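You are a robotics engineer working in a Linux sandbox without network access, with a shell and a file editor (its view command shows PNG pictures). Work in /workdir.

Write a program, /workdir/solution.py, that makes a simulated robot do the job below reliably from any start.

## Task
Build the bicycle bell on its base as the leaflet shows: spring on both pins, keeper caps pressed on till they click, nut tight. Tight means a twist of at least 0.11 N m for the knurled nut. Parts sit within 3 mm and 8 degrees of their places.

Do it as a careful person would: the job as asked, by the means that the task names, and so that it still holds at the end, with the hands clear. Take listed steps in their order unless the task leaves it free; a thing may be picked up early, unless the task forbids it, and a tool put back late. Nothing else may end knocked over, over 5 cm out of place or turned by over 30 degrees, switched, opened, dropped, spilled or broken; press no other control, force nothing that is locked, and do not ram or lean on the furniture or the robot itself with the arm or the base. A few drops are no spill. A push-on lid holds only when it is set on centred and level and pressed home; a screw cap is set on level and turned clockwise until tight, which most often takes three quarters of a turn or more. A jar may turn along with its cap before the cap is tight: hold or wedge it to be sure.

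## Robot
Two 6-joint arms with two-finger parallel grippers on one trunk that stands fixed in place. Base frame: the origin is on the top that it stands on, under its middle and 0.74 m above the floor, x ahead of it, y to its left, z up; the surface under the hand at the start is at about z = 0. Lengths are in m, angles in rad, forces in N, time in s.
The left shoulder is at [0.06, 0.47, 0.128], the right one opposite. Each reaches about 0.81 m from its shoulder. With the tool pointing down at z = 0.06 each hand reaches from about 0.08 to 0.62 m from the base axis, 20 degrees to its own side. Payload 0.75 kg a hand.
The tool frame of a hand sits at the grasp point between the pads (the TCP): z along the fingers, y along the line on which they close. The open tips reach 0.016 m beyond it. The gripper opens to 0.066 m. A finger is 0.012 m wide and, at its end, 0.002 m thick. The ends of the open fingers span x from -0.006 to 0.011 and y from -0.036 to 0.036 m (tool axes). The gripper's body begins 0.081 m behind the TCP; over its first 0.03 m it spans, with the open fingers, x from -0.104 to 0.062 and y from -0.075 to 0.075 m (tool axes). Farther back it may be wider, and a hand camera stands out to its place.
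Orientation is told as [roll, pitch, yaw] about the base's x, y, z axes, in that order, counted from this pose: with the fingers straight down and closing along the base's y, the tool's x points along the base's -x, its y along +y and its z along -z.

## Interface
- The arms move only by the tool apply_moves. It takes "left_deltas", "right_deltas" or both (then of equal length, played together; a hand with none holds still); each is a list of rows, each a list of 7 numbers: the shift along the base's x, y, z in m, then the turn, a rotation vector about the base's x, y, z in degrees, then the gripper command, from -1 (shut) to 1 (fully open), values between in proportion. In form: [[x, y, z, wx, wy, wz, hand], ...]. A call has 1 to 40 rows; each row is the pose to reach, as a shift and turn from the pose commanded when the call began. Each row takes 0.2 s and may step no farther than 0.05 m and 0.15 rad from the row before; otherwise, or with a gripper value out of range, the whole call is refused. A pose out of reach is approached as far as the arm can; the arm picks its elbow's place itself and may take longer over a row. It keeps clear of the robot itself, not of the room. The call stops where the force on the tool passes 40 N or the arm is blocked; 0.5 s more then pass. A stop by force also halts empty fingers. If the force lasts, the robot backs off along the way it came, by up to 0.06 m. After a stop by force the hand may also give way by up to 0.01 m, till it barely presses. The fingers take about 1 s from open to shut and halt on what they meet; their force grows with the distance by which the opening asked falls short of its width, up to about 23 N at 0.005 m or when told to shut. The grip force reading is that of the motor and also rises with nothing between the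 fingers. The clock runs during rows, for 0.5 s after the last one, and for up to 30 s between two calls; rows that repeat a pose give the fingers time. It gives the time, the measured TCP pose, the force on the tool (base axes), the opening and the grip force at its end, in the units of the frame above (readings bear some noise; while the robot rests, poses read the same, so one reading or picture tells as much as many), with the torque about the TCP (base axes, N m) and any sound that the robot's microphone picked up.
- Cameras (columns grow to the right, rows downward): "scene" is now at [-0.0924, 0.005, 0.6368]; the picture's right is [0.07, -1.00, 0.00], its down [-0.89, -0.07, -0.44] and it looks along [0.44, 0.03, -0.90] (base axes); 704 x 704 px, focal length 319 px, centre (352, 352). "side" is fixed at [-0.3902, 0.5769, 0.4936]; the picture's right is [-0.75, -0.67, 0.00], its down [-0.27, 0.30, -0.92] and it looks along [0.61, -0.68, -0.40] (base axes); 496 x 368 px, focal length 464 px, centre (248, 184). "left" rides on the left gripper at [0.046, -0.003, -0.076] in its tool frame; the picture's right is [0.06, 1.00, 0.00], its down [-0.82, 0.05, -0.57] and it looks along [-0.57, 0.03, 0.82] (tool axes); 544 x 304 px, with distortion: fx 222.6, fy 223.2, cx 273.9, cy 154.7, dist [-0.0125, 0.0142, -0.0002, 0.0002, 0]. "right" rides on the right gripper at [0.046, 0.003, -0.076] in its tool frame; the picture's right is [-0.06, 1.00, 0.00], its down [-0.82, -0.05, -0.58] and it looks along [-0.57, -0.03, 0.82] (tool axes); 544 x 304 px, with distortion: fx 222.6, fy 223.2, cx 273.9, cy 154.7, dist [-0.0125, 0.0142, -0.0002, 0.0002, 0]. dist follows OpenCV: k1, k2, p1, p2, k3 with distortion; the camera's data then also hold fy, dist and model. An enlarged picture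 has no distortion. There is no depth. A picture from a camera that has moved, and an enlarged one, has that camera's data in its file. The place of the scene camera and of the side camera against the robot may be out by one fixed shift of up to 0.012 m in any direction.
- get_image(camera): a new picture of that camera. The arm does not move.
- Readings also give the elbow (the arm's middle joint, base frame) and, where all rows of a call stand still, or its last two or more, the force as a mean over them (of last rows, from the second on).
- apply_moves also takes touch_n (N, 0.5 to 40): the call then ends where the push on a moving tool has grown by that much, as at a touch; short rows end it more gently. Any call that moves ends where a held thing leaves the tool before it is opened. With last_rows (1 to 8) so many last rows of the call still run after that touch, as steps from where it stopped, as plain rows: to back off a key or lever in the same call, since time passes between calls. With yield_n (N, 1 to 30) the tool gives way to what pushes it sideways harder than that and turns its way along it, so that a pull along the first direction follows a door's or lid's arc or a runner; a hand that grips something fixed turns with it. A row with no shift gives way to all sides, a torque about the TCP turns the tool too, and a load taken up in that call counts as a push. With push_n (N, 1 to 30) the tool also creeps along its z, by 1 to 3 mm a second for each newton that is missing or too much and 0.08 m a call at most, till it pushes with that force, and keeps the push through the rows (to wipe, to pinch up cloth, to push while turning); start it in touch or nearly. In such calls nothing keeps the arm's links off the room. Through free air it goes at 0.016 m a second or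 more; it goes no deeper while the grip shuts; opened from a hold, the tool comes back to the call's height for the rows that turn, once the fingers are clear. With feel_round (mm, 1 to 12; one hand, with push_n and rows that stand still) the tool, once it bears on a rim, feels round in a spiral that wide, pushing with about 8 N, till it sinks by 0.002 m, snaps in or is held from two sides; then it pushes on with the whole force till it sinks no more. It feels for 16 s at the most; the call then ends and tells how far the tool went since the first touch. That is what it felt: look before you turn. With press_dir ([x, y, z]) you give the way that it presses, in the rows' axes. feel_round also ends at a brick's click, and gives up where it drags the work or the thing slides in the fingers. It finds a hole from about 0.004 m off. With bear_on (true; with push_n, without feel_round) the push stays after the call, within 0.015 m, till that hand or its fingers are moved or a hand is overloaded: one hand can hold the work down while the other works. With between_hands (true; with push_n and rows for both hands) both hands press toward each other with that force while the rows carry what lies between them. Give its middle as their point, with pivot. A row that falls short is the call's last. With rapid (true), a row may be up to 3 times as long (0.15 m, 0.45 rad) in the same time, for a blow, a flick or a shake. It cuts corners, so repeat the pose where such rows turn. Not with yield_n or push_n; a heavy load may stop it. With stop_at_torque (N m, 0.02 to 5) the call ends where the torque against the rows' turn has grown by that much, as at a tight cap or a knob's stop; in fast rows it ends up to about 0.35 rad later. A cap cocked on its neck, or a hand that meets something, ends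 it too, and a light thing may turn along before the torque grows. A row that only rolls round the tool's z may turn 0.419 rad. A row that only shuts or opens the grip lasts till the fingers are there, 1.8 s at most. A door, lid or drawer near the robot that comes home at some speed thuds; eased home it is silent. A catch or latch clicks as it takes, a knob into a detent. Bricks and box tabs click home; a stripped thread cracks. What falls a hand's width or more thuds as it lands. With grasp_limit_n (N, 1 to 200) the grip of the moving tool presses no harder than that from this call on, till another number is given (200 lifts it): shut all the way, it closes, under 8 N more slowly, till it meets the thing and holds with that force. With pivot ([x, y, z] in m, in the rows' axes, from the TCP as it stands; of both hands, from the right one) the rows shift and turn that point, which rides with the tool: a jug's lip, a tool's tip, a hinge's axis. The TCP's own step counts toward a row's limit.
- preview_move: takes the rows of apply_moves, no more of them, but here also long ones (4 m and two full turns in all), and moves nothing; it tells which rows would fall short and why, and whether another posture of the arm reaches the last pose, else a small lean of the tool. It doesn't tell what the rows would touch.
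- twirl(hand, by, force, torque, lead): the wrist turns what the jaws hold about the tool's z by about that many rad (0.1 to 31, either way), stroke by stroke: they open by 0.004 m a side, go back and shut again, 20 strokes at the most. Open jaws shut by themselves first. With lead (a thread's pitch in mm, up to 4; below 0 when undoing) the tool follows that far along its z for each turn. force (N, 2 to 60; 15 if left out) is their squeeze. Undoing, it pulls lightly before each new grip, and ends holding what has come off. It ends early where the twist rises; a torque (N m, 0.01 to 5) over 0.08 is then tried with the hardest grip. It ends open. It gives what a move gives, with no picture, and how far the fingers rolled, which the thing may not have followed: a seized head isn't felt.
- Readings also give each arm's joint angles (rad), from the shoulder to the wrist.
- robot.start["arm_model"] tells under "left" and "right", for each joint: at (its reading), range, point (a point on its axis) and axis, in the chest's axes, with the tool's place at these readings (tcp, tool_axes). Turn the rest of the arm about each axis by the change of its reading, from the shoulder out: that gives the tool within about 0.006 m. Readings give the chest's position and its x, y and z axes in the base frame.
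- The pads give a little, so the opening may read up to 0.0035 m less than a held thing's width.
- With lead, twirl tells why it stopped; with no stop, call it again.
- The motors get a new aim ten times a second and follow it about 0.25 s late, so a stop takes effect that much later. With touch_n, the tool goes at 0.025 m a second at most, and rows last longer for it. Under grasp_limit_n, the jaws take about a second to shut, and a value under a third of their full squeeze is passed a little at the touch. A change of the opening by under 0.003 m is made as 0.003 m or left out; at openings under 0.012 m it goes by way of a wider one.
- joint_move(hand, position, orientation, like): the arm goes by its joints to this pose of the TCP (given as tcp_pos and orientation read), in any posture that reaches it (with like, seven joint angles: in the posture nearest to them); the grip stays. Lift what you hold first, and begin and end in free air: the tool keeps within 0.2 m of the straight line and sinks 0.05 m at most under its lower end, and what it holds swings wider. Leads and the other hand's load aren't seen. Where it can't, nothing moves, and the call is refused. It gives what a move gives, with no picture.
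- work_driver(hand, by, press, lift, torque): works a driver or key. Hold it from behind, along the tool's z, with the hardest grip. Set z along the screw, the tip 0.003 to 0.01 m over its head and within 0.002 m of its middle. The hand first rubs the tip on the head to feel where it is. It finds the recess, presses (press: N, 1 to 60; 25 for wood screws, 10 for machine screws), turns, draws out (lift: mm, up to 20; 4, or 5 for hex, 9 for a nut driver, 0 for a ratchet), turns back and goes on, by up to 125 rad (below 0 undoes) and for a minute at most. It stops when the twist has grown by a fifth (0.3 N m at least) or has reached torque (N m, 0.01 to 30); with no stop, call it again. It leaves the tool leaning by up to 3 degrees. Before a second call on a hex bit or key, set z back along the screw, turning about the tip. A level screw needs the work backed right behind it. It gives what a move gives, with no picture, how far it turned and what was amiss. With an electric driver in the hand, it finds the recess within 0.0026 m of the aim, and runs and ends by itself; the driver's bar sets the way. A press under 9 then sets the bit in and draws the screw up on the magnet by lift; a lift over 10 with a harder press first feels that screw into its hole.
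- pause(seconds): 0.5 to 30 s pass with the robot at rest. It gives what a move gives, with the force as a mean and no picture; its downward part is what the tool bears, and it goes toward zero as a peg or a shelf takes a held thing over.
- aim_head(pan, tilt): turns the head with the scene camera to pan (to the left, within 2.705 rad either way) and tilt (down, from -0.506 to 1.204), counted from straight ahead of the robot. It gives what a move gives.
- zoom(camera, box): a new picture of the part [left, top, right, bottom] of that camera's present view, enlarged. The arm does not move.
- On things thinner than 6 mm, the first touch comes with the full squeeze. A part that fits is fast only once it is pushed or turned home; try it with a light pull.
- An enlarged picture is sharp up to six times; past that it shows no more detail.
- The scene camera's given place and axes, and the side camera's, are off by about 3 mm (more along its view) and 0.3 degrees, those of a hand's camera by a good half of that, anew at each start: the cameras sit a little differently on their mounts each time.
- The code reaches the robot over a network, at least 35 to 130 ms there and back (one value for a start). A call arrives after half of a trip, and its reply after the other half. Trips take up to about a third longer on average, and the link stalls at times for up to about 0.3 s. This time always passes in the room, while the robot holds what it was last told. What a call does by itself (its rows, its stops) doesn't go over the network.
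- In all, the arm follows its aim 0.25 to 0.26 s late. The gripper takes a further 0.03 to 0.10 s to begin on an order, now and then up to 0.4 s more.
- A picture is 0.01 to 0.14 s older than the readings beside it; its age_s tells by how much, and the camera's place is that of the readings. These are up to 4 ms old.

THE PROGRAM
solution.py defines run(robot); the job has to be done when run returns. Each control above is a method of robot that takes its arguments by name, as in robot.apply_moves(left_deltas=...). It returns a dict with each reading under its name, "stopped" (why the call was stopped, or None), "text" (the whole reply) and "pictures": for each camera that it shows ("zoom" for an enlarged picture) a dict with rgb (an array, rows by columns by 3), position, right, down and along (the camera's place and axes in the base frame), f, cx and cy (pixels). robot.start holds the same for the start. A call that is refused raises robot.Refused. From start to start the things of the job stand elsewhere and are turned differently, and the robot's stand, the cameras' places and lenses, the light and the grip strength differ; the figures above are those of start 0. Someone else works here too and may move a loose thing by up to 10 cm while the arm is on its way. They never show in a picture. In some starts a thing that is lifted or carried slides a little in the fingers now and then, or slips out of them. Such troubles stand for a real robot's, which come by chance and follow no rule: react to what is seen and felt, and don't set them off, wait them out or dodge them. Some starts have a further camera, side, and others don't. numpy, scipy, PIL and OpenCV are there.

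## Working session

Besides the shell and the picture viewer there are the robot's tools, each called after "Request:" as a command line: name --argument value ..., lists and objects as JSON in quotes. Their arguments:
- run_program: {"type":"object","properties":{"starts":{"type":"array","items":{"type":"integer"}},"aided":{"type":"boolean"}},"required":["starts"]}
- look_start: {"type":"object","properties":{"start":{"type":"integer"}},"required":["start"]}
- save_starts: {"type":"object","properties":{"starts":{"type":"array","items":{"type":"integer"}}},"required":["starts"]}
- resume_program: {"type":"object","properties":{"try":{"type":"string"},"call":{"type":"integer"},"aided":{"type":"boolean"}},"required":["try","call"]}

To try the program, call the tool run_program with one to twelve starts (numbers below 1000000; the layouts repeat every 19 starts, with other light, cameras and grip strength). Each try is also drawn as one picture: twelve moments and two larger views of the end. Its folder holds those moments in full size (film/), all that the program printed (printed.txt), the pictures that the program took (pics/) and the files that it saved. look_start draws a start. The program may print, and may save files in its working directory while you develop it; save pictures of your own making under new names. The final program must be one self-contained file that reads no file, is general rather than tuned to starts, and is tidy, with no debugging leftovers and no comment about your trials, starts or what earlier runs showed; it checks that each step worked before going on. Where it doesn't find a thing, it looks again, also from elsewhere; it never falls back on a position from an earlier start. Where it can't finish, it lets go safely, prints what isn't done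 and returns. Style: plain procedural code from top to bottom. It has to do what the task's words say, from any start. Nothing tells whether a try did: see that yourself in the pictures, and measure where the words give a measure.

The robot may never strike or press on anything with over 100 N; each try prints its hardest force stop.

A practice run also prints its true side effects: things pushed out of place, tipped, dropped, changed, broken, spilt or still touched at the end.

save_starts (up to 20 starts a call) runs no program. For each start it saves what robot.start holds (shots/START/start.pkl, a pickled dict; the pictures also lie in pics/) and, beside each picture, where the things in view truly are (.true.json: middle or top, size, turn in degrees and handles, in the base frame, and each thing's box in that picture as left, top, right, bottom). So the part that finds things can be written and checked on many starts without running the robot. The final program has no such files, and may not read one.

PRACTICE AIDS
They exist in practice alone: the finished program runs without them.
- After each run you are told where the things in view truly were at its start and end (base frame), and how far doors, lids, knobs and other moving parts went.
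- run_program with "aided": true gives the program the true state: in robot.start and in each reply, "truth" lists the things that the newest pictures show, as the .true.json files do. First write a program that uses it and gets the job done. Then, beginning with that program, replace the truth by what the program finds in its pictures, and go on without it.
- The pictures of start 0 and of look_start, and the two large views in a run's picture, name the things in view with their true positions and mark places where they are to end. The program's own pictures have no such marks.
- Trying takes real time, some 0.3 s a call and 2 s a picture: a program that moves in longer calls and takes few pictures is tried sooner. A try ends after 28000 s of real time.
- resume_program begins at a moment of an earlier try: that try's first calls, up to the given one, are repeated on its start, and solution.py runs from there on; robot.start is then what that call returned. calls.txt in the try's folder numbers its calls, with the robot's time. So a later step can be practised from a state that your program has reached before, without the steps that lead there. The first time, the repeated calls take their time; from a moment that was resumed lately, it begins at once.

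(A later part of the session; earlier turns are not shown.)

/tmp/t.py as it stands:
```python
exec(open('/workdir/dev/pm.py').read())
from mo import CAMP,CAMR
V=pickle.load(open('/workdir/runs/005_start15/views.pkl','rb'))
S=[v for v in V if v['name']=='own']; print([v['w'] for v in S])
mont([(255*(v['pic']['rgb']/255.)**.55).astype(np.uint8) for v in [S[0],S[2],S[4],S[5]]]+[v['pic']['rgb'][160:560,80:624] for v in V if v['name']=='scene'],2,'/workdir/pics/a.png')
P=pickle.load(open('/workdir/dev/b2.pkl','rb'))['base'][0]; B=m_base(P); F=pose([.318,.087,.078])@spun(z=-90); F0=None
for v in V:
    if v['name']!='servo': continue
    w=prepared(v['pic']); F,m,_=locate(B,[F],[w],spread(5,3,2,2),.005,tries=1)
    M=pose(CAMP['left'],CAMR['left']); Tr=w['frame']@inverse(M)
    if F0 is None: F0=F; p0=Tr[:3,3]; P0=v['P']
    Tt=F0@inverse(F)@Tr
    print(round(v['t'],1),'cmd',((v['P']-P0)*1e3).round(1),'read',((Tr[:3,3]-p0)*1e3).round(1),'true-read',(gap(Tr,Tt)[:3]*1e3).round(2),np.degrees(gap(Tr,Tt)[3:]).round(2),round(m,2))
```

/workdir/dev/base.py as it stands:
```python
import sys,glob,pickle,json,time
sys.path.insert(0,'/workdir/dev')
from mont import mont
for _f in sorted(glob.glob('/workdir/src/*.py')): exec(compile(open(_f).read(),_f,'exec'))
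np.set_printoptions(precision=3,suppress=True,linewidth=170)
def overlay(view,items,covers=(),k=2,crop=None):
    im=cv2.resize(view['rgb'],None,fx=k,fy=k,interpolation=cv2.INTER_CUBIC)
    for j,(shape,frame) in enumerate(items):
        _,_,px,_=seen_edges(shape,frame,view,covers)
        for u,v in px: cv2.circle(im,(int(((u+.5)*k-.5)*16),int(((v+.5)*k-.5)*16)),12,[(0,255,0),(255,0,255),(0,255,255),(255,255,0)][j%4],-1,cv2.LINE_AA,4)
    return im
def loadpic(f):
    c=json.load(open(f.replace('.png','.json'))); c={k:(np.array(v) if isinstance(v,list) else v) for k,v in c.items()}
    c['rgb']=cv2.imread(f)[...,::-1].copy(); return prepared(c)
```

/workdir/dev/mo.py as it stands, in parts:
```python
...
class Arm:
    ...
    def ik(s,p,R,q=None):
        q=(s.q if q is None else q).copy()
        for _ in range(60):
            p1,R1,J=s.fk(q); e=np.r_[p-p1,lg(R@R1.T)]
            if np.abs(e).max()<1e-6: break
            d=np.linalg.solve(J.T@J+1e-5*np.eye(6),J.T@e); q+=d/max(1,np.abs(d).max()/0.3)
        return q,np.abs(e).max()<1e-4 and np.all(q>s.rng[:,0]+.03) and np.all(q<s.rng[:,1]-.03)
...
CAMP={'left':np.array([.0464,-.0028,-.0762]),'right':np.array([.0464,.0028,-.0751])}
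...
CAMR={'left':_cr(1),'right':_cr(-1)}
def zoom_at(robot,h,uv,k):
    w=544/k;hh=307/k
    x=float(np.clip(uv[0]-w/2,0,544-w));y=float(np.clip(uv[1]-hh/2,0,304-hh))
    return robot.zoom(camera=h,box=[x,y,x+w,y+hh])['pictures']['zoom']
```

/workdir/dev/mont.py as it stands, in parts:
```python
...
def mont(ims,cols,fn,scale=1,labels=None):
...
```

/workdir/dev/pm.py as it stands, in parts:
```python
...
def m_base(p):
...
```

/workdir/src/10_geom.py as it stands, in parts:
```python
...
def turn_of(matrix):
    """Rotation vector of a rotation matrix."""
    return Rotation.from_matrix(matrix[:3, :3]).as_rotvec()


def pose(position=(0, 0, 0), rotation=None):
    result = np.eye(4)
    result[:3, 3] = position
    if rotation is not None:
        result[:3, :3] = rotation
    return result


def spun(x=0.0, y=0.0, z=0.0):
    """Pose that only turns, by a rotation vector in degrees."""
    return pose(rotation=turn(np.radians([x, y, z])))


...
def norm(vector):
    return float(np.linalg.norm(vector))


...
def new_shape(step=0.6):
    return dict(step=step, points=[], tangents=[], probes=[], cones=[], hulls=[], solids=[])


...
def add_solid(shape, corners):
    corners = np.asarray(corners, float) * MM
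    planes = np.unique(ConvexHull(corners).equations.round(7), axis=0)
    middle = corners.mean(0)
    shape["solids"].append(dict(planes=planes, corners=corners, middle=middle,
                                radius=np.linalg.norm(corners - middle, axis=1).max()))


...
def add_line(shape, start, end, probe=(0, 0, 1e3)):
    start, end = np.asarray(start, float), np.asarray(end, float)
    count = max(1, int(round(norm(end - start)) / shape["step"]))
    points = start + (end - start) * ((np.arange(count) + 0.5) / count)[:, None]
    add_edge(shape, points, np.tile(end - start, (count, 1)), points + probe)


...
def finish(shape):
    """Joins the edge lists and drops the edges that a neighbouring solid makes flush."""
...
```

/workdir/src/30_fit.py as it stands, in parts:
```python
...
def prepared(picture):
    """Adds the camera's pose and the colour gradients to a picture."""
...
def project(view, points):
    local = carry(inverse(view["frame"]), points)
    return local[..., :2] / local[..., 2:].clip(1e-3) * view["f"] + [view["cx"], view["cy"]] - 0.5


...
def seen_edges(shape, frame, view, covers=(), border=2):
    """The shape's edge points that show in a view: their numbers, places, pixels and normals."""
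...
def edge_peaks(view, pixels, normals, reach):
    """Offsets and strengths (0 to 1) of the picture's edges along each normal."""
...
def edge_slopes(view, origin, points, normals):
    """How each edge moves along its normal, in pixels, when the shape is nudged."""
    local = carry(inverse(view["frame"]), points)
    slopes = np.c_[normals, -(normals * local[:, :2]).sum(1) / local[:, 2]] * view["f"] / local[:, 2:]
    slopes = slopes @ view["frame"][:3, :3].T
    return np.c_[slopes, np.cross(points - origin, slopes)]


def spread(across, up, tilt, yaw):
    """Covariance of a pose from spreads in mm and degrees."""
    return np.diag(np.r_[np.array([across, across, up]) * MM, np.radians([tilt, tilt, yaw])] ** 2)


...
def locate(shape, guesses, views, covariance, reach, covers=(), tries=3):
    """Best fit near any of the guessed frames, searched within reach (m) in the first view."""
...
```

View /workdir/pics/a.png

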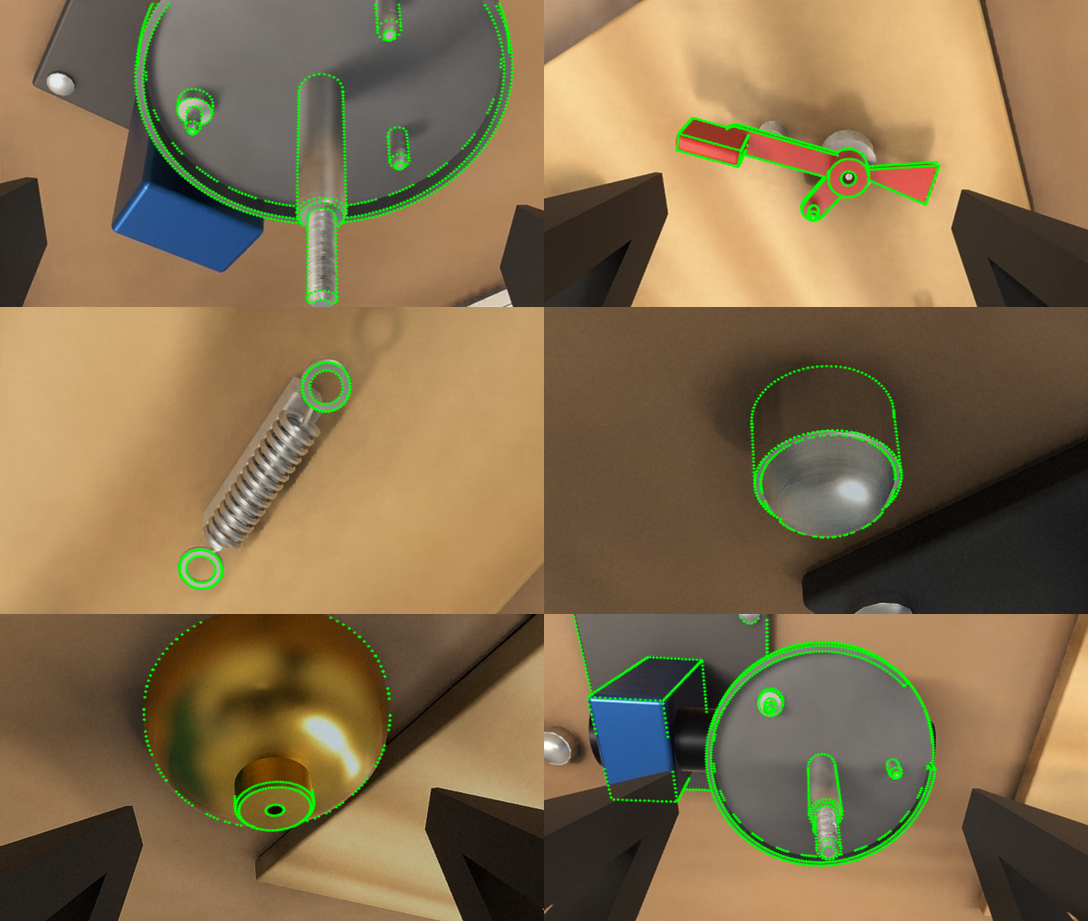

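```bash
cd /workdir; sed -i 's|w=544/k;hh=307/k|w=544/k;hh=304/k|' dev/mo.py; sed -i 's/005_start15/006_start15/' /tmp/t.py
```

```text
(no output)
```

Request:
run_program --starts '[15]' --aided true

```text
start 15: the program ran to its end; ended at 105 s after 146 calls; force stops 0; side effects: none; picture: runs/006_start15/film.png
truly, at the start (base frame, m): thumb lever middle [0.382, 0.352, 0.032], turned -90.0 degrees; return spring middle [0.388, 0.255, 0.025], turned -90.0 degrees; step gear middle [0.294, 0.36, 0.027], turned -90.0 degrees; bell rotor middle [0.198, 0.298, 0.013], turned 67.0 degrees; striker ring middle [0.137, -0.14, 0.025], turned -68.0 degrees; striker ring middle [0.158, -0.191, 0.025], turned -68.0 degrees; bell dome middle [0.284, -0.313, 0.018], turned 30.0 degrees; keeper cap middle [0.177, -0.237, 0.024], turned -68.0 degrees; keeper cap middle [0.194, -0.279, 0.024], turned -68.0 degrees; knurled nut middle [0.345, -0.034, 0.007], turned 125.0 degrees; dome board middle [0.215, -0.184, 0.013], turned -68.0 degrees; gear board middle [0.344, 0.305, 0.016], turned -90.0 degrees; leaflet middle [0.61, 0.091, 0.133], turned -100.0 degrees
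truly, at the end (base frame, m): thumb lever middle [0.382, 0.352, 0.032], turned -90.0 degrees; return spring middle [0.388, 0.255, 0.025], turned -90.0 degrees; step gear middle [0.294, 0.36, 0.027], turned -90.0 degrees; bell rotor middle [0.198, 0.298, 0.013], turned 67.0 degrees; striker ring middle [0.137, -0.14, 0.025], turned -68.0 degrees; striker ring middle [0.158, -0.191, 0.025], turned -68.0 degrees; bell dome middle [0.284, -0.313, 0.018], turned 30.0 degrees; keeper cap middle [0.177, -0.237, 0.024], turned -68.0 degrees; keeper cap middle [0.194, -0.279, 0.024], turned -68.0 degrees; knurled nut middle [0.345, -0.034, 0.007], turned 125.0 degrees; gear board middle [0.344, 0.305, 0.016], turned -90.0 degrees; leaflet middle [0.61, 0.091, 0.133], turned -100.0 degrees; dome board middle [0.215, -0.184, 0.013], turned -68.0 degrees
(array([ 0.83017228, -0.11511619,  2.19331682,  2.03975643,  0.75187435,
        0.12583769]), np.True_)
(array([ 0.83024723, -0.11529203,  2.19317348,  2.03820119,  0.75098011,
       -1.443621  ]), np.True_)
```

```bash
cd /workdir; python3 /tmp/t.py
```

```text
[0.066, 0.043, 0.023, 0.013, 0.006, 0.0]
32.2 cmd [0. 0. 0.] read [0. 0. 0.] true-read [ 0. -0.  0.] [-0.  0.  0.] 0.49
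33.2 cmd [2. 0. 0.] read [0.  0.1 0.1] true-read [ 0.19 -0.15  0.27] [ 0.41  0.53 -0.13] 0.51
34.3 cmd [4. 0. 0.] read [0.5 0.3 0.5] true-read [ 0.25 -0.2   0.26] [ 0.49  0.62 -0.09] 0.52
35.4 cmd [6. 0. 0.] read [2.9 0.  1.9] true-read [ 0.28 -0.15  0.44] [ 0.44  0.54 -0.04] 0.55
36.4 cmd [8. 0. 0.] read [4.3 0.4 3.2] true-read [0.51 0.06 0.18] [ 0.38  0.58 -0.22] 0.53
37.5 cmd [6. 0. 0.] read [4.5 0.3 3.4] true-read [0.35 0.1  0.15] [ 0.2   0.34 -0.04] 0.52
38.6 cmd [4. 0. 0.] read [4.5 0.2 3.5] true-read [0.3  0.19 0.13] [ 0.18  0.33 -0.05] 0.53
39.6 cmd [2. 0. 0.] read [ 2.9 -0.1  2.4] true-read [0.19 0.07 0.33] [ 0.31  0.44 -0.08] 0.55
40.7 cmd [0. 0. 0.] read [ 0.8 -0.4  1.6] true-read [0.47 0.16 0.28] [ 0.24  0.5  -0.2 ] 0.53
41.8 cmd [-2.  0.  0.] read [-1.  -0.7  1. ] true-read [0.33 0.   0.16] [ 0.41  0.51 -0.1 ] 0.52
42.8 cmd [-4.  0.  0.] read [-2.8 -1.  -0.1] true-read [0.03 0.   0.31] [0.24 0.03 0.16] 0.48
43.9 cmd [-6.  0.  0.] read [-4.8 -0.9  0.1] true-read [ 0.37 -0.27  0.53] [ 0.46  0.49 -0.11] 0.5
45.0 cmd [-8.  0.  0.] read [-7.3 -0.2 -0.3] true-read [ 0.55 -0.46  0.27] [ 0.68  0.47 -0.03] 0.46
46.0 cmd [-6.  0.  0.] read [-7.4 -0.1 -0.2] true-read [ 0.45 -0.58  0.52] [1.04 0.59 0.21] 0.47
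47.1 cmd [-4.  0.  0.] read [-6.7  0.  -0.1] true-read [ 0.52 -0.35  0.72] [0.97 0.73 0.19] 0.48
48.1 cmd [-2.  0.  0.] read [-5.3  0.8  0.5] true-read [ 0.4  -0.68  0.66] [1.34 0.77 0.67] 0.5
49.2 cmd [0. 0. 0.] read [-3.1  0.2  2.2] true-read [0.4  0.02 0.35] [ 0.6   0.54 -0.09] 0.52
50.3 cmd [0. 2. 0.] read [-2.   0.8  2.5] true-read [0.63 0.15 0.45] [ 0.36  0.63 -0.44] 0.53
51.4 cmd [0. 4. 0.] read [-0.8  1.9  2.7] true-read [ 0.49 -0.23  0.34] [ 0.66  0.61 -0.07] 0.54
52.4 cmd [0. 6. 0.] read [-1.3  3.9  0.6] true-read [ 0.4  -0.3   0.64] [0.84 0.58 0.17] 0.51
53.5 cmd [0. 8. 0.] read [-1.1  5.4  0.3] true-read [ 0.37 -0.14  0.42] [ 0.98  0.58 -0.03] 0.51
54.6 cmd [0. 6. 0.] read [-1.1  5.6  0.4] true-read [ 0.36 -0.25  0.42] [0.97 0.58 0.01] 0.5
55.6 cmd [0. 4. 0.] read [-1.1  5.4  0.6] true-read [ 0.48 -0.26  0.56] [ 1.13  0.78 -0.03] 0.51
56.7 cmd [0. 2. 0.] read [-0.5  3.7  2.4] true-read [ 0.32 -0.28  0.62] [1.   0.77 0.16] 0.52
57.8 cmd [0. 0. 0.] read [-1.1  1.7  4.3] true-read [ 0.69 -0.01  0.45] [ 0.57  0.74 -0.27] 0.54
58.8 cmd [ 0. -2.  0.] read [-0.8 -0.8  7.1] true-read [0.65 0.17 0.38] [ 0.3   0.52 -0.25] 0.54
59.9 cmd [ 0. -4.  0.] read [-0.8 -2.4  8.4] true-read [0.24 0.44 0.23] [-0.15  0.05 -0.13] 0.55
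61.0 cmd [ 0. -6.  0.] read [-1.  -4.9 10.5] true-read [-0.14  0.64 -0.08] [-0.67 -0.53  0.38] 0.54
62.0 cmd [ 0. -8.  0.] read [-1.  -6.6 10.6] true-read [-0.53  0.88 -0.48] [-1.36 -1.18  0.64] 0.52
63.1 cmd [ 0. -6.  0.] read [-1.  -6.7 10.7] true-read [-0.58  0.91 -0.62] [-1.49 -1.33  0.66] 0.52
64.2 cmd [ 0. -4.  0.] read [-1.  -6.7 10.6] true-read [-0.55  0.93 -0.58] [-1.45 -1.26  0.68] 0.52
65.2 cmd [ 0. -2.  0.] read [-1.4 -4.7  8.6] true-read [-0.7   0.72 -0.87] [-1.45 -1.36  0.61] 0.5
66.3 cmd [0. 0. 0.] read [-1.1 -3.1  6.4] true-read [-0.64  0.96 -0.61] [-1.48 -1.4   0.51] 0.5
67.4 cmd [0.  0.  1.5] read [-0.6 -2.4  6.5] true-read [-0.12  0.69 -0.41] [-0.86 -0.73  0.03] 0.52
68.4 cmd [0. 0. 3.] read [-0.9 -2.1  6.5] true-read [0.44 0.52 0.07] [-0.16  0.09 -0.29] 0.55
69.5 cmd [0.  0.  4.5] read [-1.6 -0.8  6.5] true-read [0.43 0.26 0.28] [ 0.01  0.18 -0.17] 0.55
70.6 cmd [0. 0. 6.] read [-1.8 -0.2  7. ] true-read [0.31 0.07 0.21] [0.21 0.25 0.  ] 0.55
71.6 cmd [0.  0.  4.5] read [-1.8 -0.2  7.2] true-read [0.32 0.04 0.17] [0.19 0.22 0.07] 0.55
72.7 cmd [0. 0. 3.] read [-1.5 -0.9  7.2] true-read [0.34 0.55 0.23] [ 0.04  0.22 -0.25] 0.55
73.8 cmd [0.  0.  1.5] read [-1.  -1.3  7.3] true-read [0.33 0.08 0.07] [0.02 0.12 0.06] 0.55
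74.8 cmd [0. 0. 0.] read [-0.6 -1.8  7.2] true-read [0.25 0.26 0.04] [-0.05  0.09 -0.06] 0.54
75.9 cmd [ 0.   0.  -1.5] read [-0.6 -1.9  5.8] true-read [0.41 0.29 0.28] [ 0.05  0.28 -0.16] 0.54
77.0 cmd [ 0.  0. -3.] read [-0.4 -2.2  5.6] true-read [0.32 0.27 0.24] [-0.02  0.17 -0.07] 0.54
78.0 cmd [ 0.   0.  -4.5] read [-0.8 -1.7  4.6] true-read [0.68 0.07 0.25] [ 0.08  0.3  -0.14] 0.54
79.1 cmd [ 0.  0. -6.] read [-0.1 -2.5  4. ] true-read [0.32 0.28 0.32] [ 0.23  0.41 -0.18] 0.54
80.2 cmd [ 0.   0.  -4.5] read [-0.3 -2.1  3.5] true-read [0.21 0.31 0.32] [ 0.17  0.32 -0.05] 0.52
81.2 cmd [ 0.  0. -3.] read [-1.  -1.6  3.5] true-read [0.7  0.38 0.3 ] [ 0.12  0.39 -0.28] 0.54
82.3 cmd [ 0.   0.  -1.5] read [-1.3 -0.4  3.8] true-read [ 0.43 -0.19  0.15] [ 0.37  0.51 -0.2 ] 0.53
83.4 cmd [0. 0. 0.] read [-1.8 -0.2  3.9] true-read [0.6  0.08 0.31] [ 0.41  0.46 -0.1 ] 0.55
84.5 cmd [ 0.  0. 10.] read [-2.2  0.7  9.3] true-read [0.54 0.19 0.15] [ 0.21  0.33 -0.15] 0.55
85.5 cmd [ 0.  0. 20.] read [-2.1  0.2 16.6] true-read [ 0.15  0.85 -0.47] [-0.59 -0.49  0.31] 0.56
86.6 cmd [ 0.  0. 30.] read [-1.7 -0.5 25.9] true-read [-0.57  2.05 -1.13] [-1.44 -1.24  0.7 ] 0.58
87.7 cmd [ 0.  0. 20.] read [-0.3 -2.3 23.1] true-read [-0.55  1.69 -0.81] [-1.47 -1.26  0.7 ] 0.59
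88.7 cmd [ 0.  0. 10.] read [-0.  -2.1 16.1] true-read [-0.66  1.15 -0.6 ] [-1.23 -1.07  0.55] 0.55
89.8 cmd [0. 0. 0.] read [-0.3 -1.7  9.7] true-read [-0.29  0.62 -0.4 ] [-0.99 -0.87  0.41] 0.52
93.5 cmd [0. 0. 0.] read [-0.5 -1.2  9. ] true-read [0.34 0.37 0.16] [-0.17 -0.02 -0.09] 0.55
97.1 cmd [0. 0. 0.] read [-0.6 -1.   8.7] true-read [0.4  0.33 0.18] [-0.08  0.09 -0.08] 0.55
100.8 cmd [0. 0. 0.] read [-0.7 -0.8  8.5] true-read [0.47 0.32 0.21] [-0.03  0.16 -0.07] 0.55
104.5 cmd [0. 0. 0.] read [-0.5 -0.6  8.4] true-read [0.31 0.13 0.26] [ 0.05  0.28 -0.18] 0.54
```

View /workdir/pics/a.png

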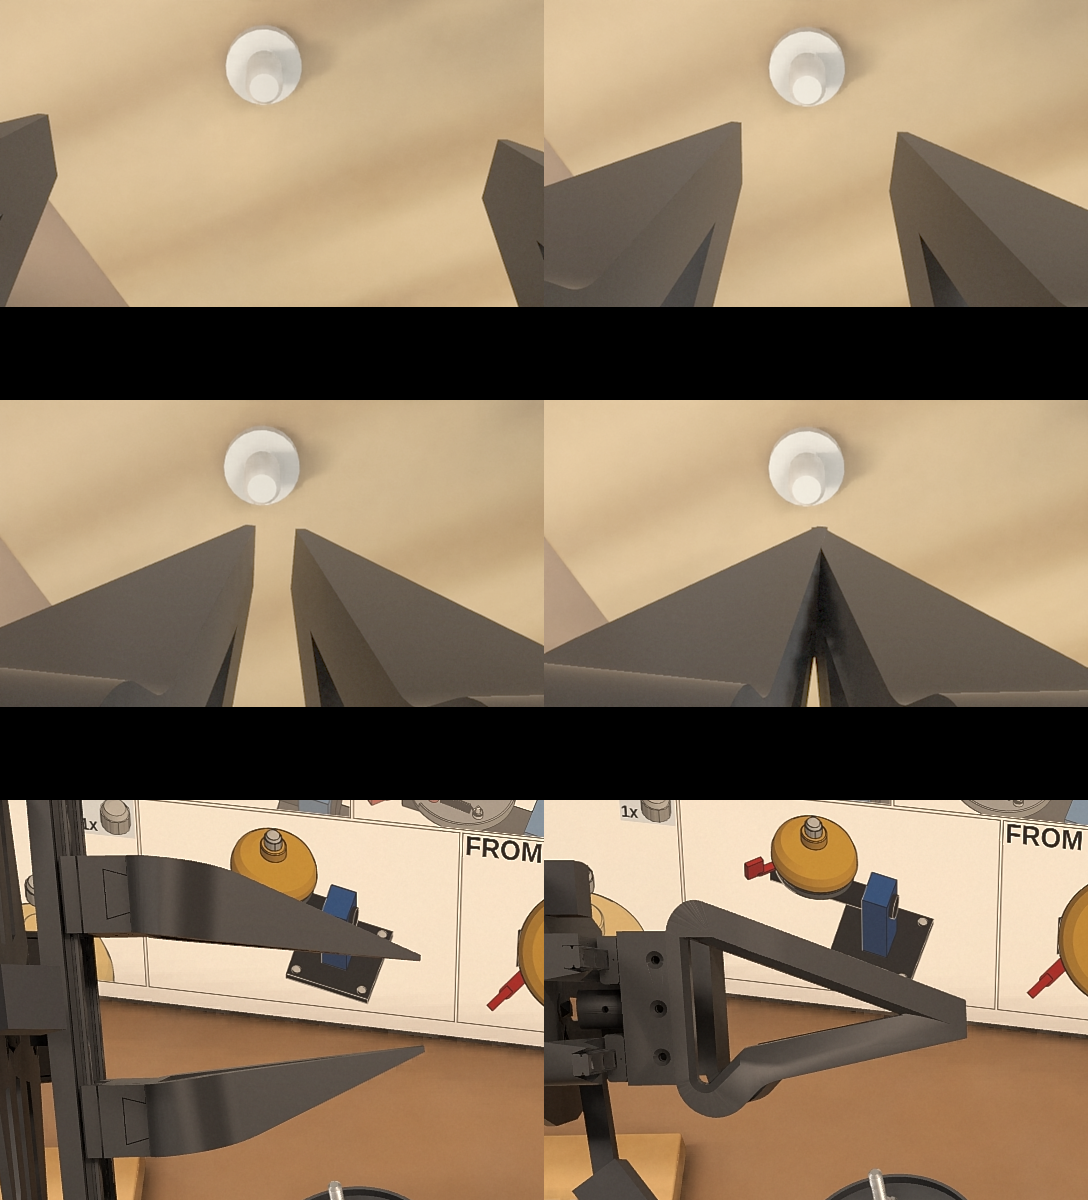

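```bash
cd /workdir; cat > /tmp/t2.py <<'EOF'
import sys; sys.path.insert(0,'/workdir/dev')
from mo import *
np.set_printoptions(precision=1,suppress=True,linewidth=170)
class R: pass
r=R(); r.start=pickle.load(open('/workdir/shots/15/start.pkl','rb')); a=Arm(r,'left')
V=pickle.load(open('/workdir/runs/006_start15/views.pkl','rb'))
S=[v for v in V if v['name']=='servo']; q0=None
for v in S[::2]:
    c=v['pic']; Rc=Rot.from_matrix(np.array([c['right'],c['down'],c['along']]).T).as_matrix(); Rt=Rc@CAMR['left'].T
    q,_=a.ik(v['p'],Rt,v['q']); qc,_=a.ik(v['P'],v['Rc'],v['q'])
    if q0 is None: q0=q; print(q*1000,(q-v['q'])*1000)
    print(round(v['t']),'q',(q-q0)*1000,' cmd-q',(qc-q)*1000,v['f'])
EOF
python3 /tmp/t2.py
```

```text
[ 975.1  345.1 1520.7   14.6 1304.    95.1] [-0.9  1.1 -3.3  0.6  2.  -0.9]
32 q [0. 0. 0. 0. 0. 0.]  cmd-q [  7.5 -17.3  -7.7 -14.5  -2.4  14.1] [ 5.6 -7.6  1.1]
34 q [-1.3 -1.2  0.1 -0.1 -0.1 -2. ]  cmd-q [  1.3  -8.8 -19.  -14.5   1.6   8.6] [-0.8  0.5 -2.1]
36 q [ -9.4  -1.9  -7.6   0.1   1.4 -10.3]  cmd-q [  2.   -0.7 -22.7 -14.6   4.    9.5] [-3.1  3.7 -3.2]
39 q [-9.3 -2.4 -8.7 -0.   1.9 -9.9]  cmd-q [  9.3  -7.7 -10.2 -14.5  -0.4  16.5] [ 3.9 -5.1  0.7]
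41 q [-1.5 -3.1 -2.2 -0.3 -0.1 -1.7]  cmd-q [  9.  -14.2  -5.5 -14.3  -2.3  15.8] [ 4.3 -7.1  1.3]
43 q [ 6.5 -3.9  6.  -0.2 -3.1  6.4]  cmd-q [  8.6 -20.5  -2.8 -14.3  -3.1  15.3] [ 5.9 -7.   0.3]
45 q [ 13.9 -12.2  19.8   0.1  -8.1  13.6]  cmd-q [  8.8 -19.3  -5.9 -14.6  -1.7  15.7] [ 6.3 -7.8  0.9]
47 q [ 12.4 -13.5  20.1  -0.1  -7.6  11.3]  cmd-q [  2.7 -10.9 -16.9 -14.4   1.4  10.3] [ 0.  -0.1 -2.6]
49 q [  5.6 -14.2  13.7  -0.3  -7.1   4.5]  cmd-q [  1.9  -3.1 -21.5 -14.2   4.7   9.6] [-2.8  3.7 -2.7]
51 q [ -1.4 -14.6  13.   -0.2  -6.6  -2.4]  cmd-q [  3.9 -13.4  -4.3 -14.3  -1.5  11.5] [ 3.9 -6.2  0.1]
54 q [ -5.1 -17.2  26.2  -0.4  -8.9  -6.4]  cmd-q [  2.4 -21.6  -1.3 -14.2  -4.7  10.3] [ 4.5 -8.9  0.6]
56 q [ -5.4 -18.3  26.8  -0.4  -9.5  -6.6]  cmd-q [  7.9  -9.8 -18.1 -14.1   1.4  15.7] [-0.3  0.9 -2.4]
58 q [ -0.6 -18.   11.9  -0.2  -5.7  -0.5]  cmd-q [  8.1   0.7 -19.6 -14.4   3.3  14.6] [-2.7  4.3 -3.4]
60 q [  4.3 -18.4  -1.8  -0.2  -2.2   4.3]  cmd-q [  8.3  12.  -22.7 -14.4   5.6  14.8] [-4.6  7.4 -2.1]
62 q [ 10.1 -11.6 -19.9  -0.7   5.   10. ]  cmd-q [  7.4  16.2 -21.5 -13.8   4.4  14. ] [-3.7  7.5 -1.6]
64 q [ 10.2 -11.3 -20.3  -0.7   5.2  10. ]  cmd-q [  2.3   4.9  -4.1 -13.9  -1.8   9.1] [ 0.7 -1.7  1.2]
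66 q [  5.3 -11.4  -5.6  -0.2   0.1   4.2]  cmd-q [  2.2  -5.9  -2.1 -14.3  -2.5   9.9] [ 4.  -5.9  1.8]
68 q [  4.  -11.7  -5.2  -0.7   2.6   3.3]  cmd-q [  3.5  -8.3  -8.9 -13.9   3.9  10.8] [ 2.3 -3.1 -1.3]
71 q [  4.  -13.3  -3.9  -0.5  12.5   3.4]  cmd-q [  3.6  -9.2 -16.6 -14.    3.1  10.7] [-0.4  1.  -3.5]
73 q [  3.5 -13.5  -4.3  -0.6  10.4   3.1]  cmd-q [  4.1  -6.4  -9.8 -13.9  -3.9  11. ] [ 2.3 -3.9 -0.2]
75 q [  3.  -13.8  -4.3  -0.4   2.7   2.8]  cmd-q [  4.5  -3.5  -3.4 -14.2  -5.1  11.3] [ 1.4 -3.9  1.2]
77 q [  3.  -14.3   1.2  -0.8  -7.1   3. ]  cmd-q [  4.5  -0.3  -2.8 -13.7  -4.2  11.1] [ 2.8 -3.9  1.7]
79 q [  2.6 -14.2   7.4  -0.6 -16.5   2.2]  cmd-q [  4.9   2.5  -2.9 -13.9  -3.7  11.9] [ 2.3 -4.3  3. ]
81 q [  2.9 -14.    8.8  -0.7 -13.9   2.8]  cmd-q [  4.7  -0.6 -10.3 -13.8   2.6  11.3] [-0.1 -0.1 -0.3]
83 q [  3.1 -14.9   9.2  -0.7  -5.6   3. ]  cmd-q [  4.4  -2.4 -17.  -13.8   3.2  11.1] [-2.3  1.9 -2.4]
86 q [  2.8 -15.4 -32.9  -0.7  54.9   2.8]  cmd-q [  4.7 -18.  -19.  -13.9   3.   11.4] [-0.8  0.4 -3.5]
88 q [  3.  -20.5 -49.4  -0.7  62.5   2.9]  cmd-q [  4.5 -13.   -2.4 -13.9  -4.6  11.2] [ 4.5 -7.2  1. ]
90 q [  2.6 -20.1  -3.7  -0.7   1.6   3.3]  cmd-q [  4.9   2.8  -4.  -13.8  -4.   10.8] [ 2.7 -3.9  2.3]
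97 q [  1.7 -19.6  -1.4  -0.3   0.8   2.4]  cmd-q [  5.9   2.3  -6.3 -14.2  -3.2  11.7] [ 0.7 -2.2  1.7]
104 q [  1.9 -20.4   1.   -0.8   0.    2.9]  cmd-q [  5.6   3.2  -8.7 -13.7  -2.4  11.2] [ 0.4 -0.8  1.2]
```

```bash
cd /workdir
cat > /tmp/t.py <<'EOF'
exec(open('/workdir/dev/pm.py').read())
from mo import CAMP,CAMR
V=[v for v in pickle.load(open('/workdir/runs/006_start15/views.pkl','rb')) if v['name']=='servo']
P=pickle.load(open('/workdir/dev/b2.pkl','rb'))['base'][0]; B=m_base(P); ims=[]
for i in (0,14,28,51):
    w=prepared(V[i]['pic'])
    F,m,C=locate(B,[pose([.318,.087,.078+dz])@spun(z=-90) for dz in (-.003,0,.003)],[w],spread(5,3,2,2),.008)
    print(i,F[:3,3]*1e3,np.degrees(turn_of(F@spun(z=90))),m,np.sqrt(np.diag(C))*[1e3,1e3,1e3,57,57,57]); ims.append(overlay(w,[(B,F)],k=1))
mont(ims,2,'/workdir/pics/a.png')
EOF
python3 /tmp/t.py
```

```text
0 [319.268  87.899  77.939] [-2.382 -0.465  0.957] 0.47848201760226133 [0.057 0.058 0.143 0.463 0.465 0.216]
14 [318.969  87.79   77.681] [-2.827 -0.479  0.755] 0.4499267235139077 [0.062 0.062 0.178 0.47  0.482 0.255]
28 [318.926  87.691  77.838] [-0.97   0.692  0.351] 0.5183412530177257 [0.051 0.054 0.12  0.309 0.274 0.216]
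51 [318.519  86.908  78.261] [-0.976  0.688  0.299] 0.5791401658599615 [0.052 0.055 0.134 0.253 0.234 0.234]
```

View /workdir/pics/a.png

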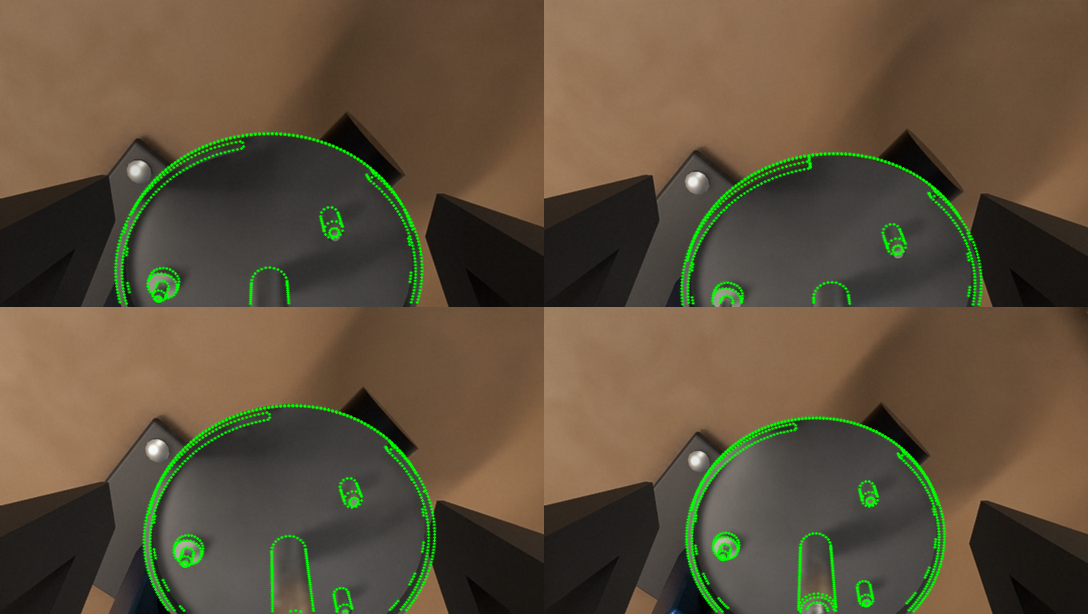

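```bash
cd /workdir
cat > /tmp/t.py <<'EOF'
exec(open('/workdir/dev/pm.py').read())
from mo import CAMP,CAMR
from scipy.optimize import least_squares
V=[v for v in pickle.load(open('/workdir/runs/006_start15/views.pkl','rb')) if v['name'] in('own','own1')][:10]
def fing(p,w):
    s=new_shape(0.7)
    for sg in (-1,1):
        y0=w/2+p['w0']
        tip=np.array([[x,sg*(y0+y),16] for x,y in [(p['xa'],0),(p['xa'],p['t']),(-p['xa'],p['t']),(-p['xa'],0)]])
        L=30
        root=np.array([[x,sg*(y0+y),16-L] for x,y in [(p['xa']+L*p['sc'],L*p['si']),(p['xa']+L*p['sc'],p['t']+L*p['so']),(-p['xa']-L*p['sf'],p['t']+L*p['so']),(-p['xa']-L*p['sf'],L*p['si2'])]])
        d=np.array([p['dx'],p['dy'],p['dz']]); tip=tip+d; root=root+d
        for i in range(4): add_line(s,tip[i],tip[(i+1)%4]); add_line(s,tip[i],tip[i]+(root[i]-tip[i])/norm(root[i]-tip[i])*28)
        add_solid(s,np.r_[tip,root])
    return finish(s)
P=dict(w0=0,xa=5.8,t=1.7,sc=.21,sf=.37,si=.115,si2=.115,so=.42,dx=0,dy=0,dz=0)
views=[prepared(v['pic']) for v in V]; M=pose(CAMP['left'],CAMR['left'])
for w in views: w['frame']=M
# corner start: camera-side inner tip corner, far inner tip corner
obs=[(0,1,48,114,57,175),(0,-1,497,140,482,198),(2,1,197,122,197,182),(2,-1,354,132,346,190),(8,1,255,125,253,186),(8,-1,296,129,291,188)]
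def r(x):
    o=[]
    for j,sg,a,b,c,d in obs:
        y=-sg*(V[j]['w']*500+x[4])
        o+=list((project(views[j],(np.array([[x[3],y,16],[-x[3],y,16]])+x[:3])*MM)-[[a,b],[c,d]]).ravel())
    return np.array(o)
x=least_squares(r,[0,0,0,6,0]); print(x.x,np.abs(x.fun).max()); P.update(dx=x.x[0],dy=x.x[1],dz=x.x[2],xa=x.x[3],w0=x.x[4])
keys=[k for k in P if k not in('sf','sc')]; I=np.eye(4)
for wd in (8,6,4,3,2,1.5,1,.8):
    rows=[]
    for v,w in zip(V,views):
        S=fing(P,v['w']*1e3); idx,pts,px,nr=seen_edges(S,I,w); sl=edge_slopes(w,np.zeros(3),pts,nr)[:,:3]; J=np.zeros((len(idx),len(keys)))
        for c,k in enumerate(keys):
            s=fing({**P,k:P[k]+1e-4},v['w']*1e3)
            if len(s['points'])==len(S['points']): J[:,c]=((s['points']-S['points'])[idx]*sl).sum(1)/1e-4
        rows.append((J,*edge_peaks(w,px,nr,int(2.5*wd+1.5))))
    J,off,st=(np.concatenate(a) for a in zip(*rows)); x=np.zeros(len(keys))
    for _ in range(6):
        pl=st*np.exp(-.5*((off-(J@x)[:,None])/wd)**2); t=pl.sum(1); aim=(pl*off).sum(1)/(t+1e-9); W=t/(t+.3)/wd**2
        x=np.linalg.solve(J.T@(W[:,None]*J)+np.eye(len(keys))*10,J.T@(W*aim))
    for c,k in enumerate(keys): P[k]+=x[c]
print({k:round(float(v),3) for k,v in P.items()},pl.max(1).mean())
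mont([overlay(views[j],[(fing(P,V[j]['w']*1e3),I)],k=1) for j in (0,4)],2,'/workdir/pics/a.png')
EOF
python3 /tmp/t.py
```

```text
[-0.668  0.391  3.952  5.198 -2.483] 45.11269135014368
{'w0': -0.073, 'xa': 4.923, 't': 1.744, 'sc': 0.21, 'sf': 0.37, 'si': 0.087, 'si2': 0.102, 'so': 0.419, 'dx': 1.757, 'dy': 0.216, 'dz': -1.023} 0.8079909679989573
```

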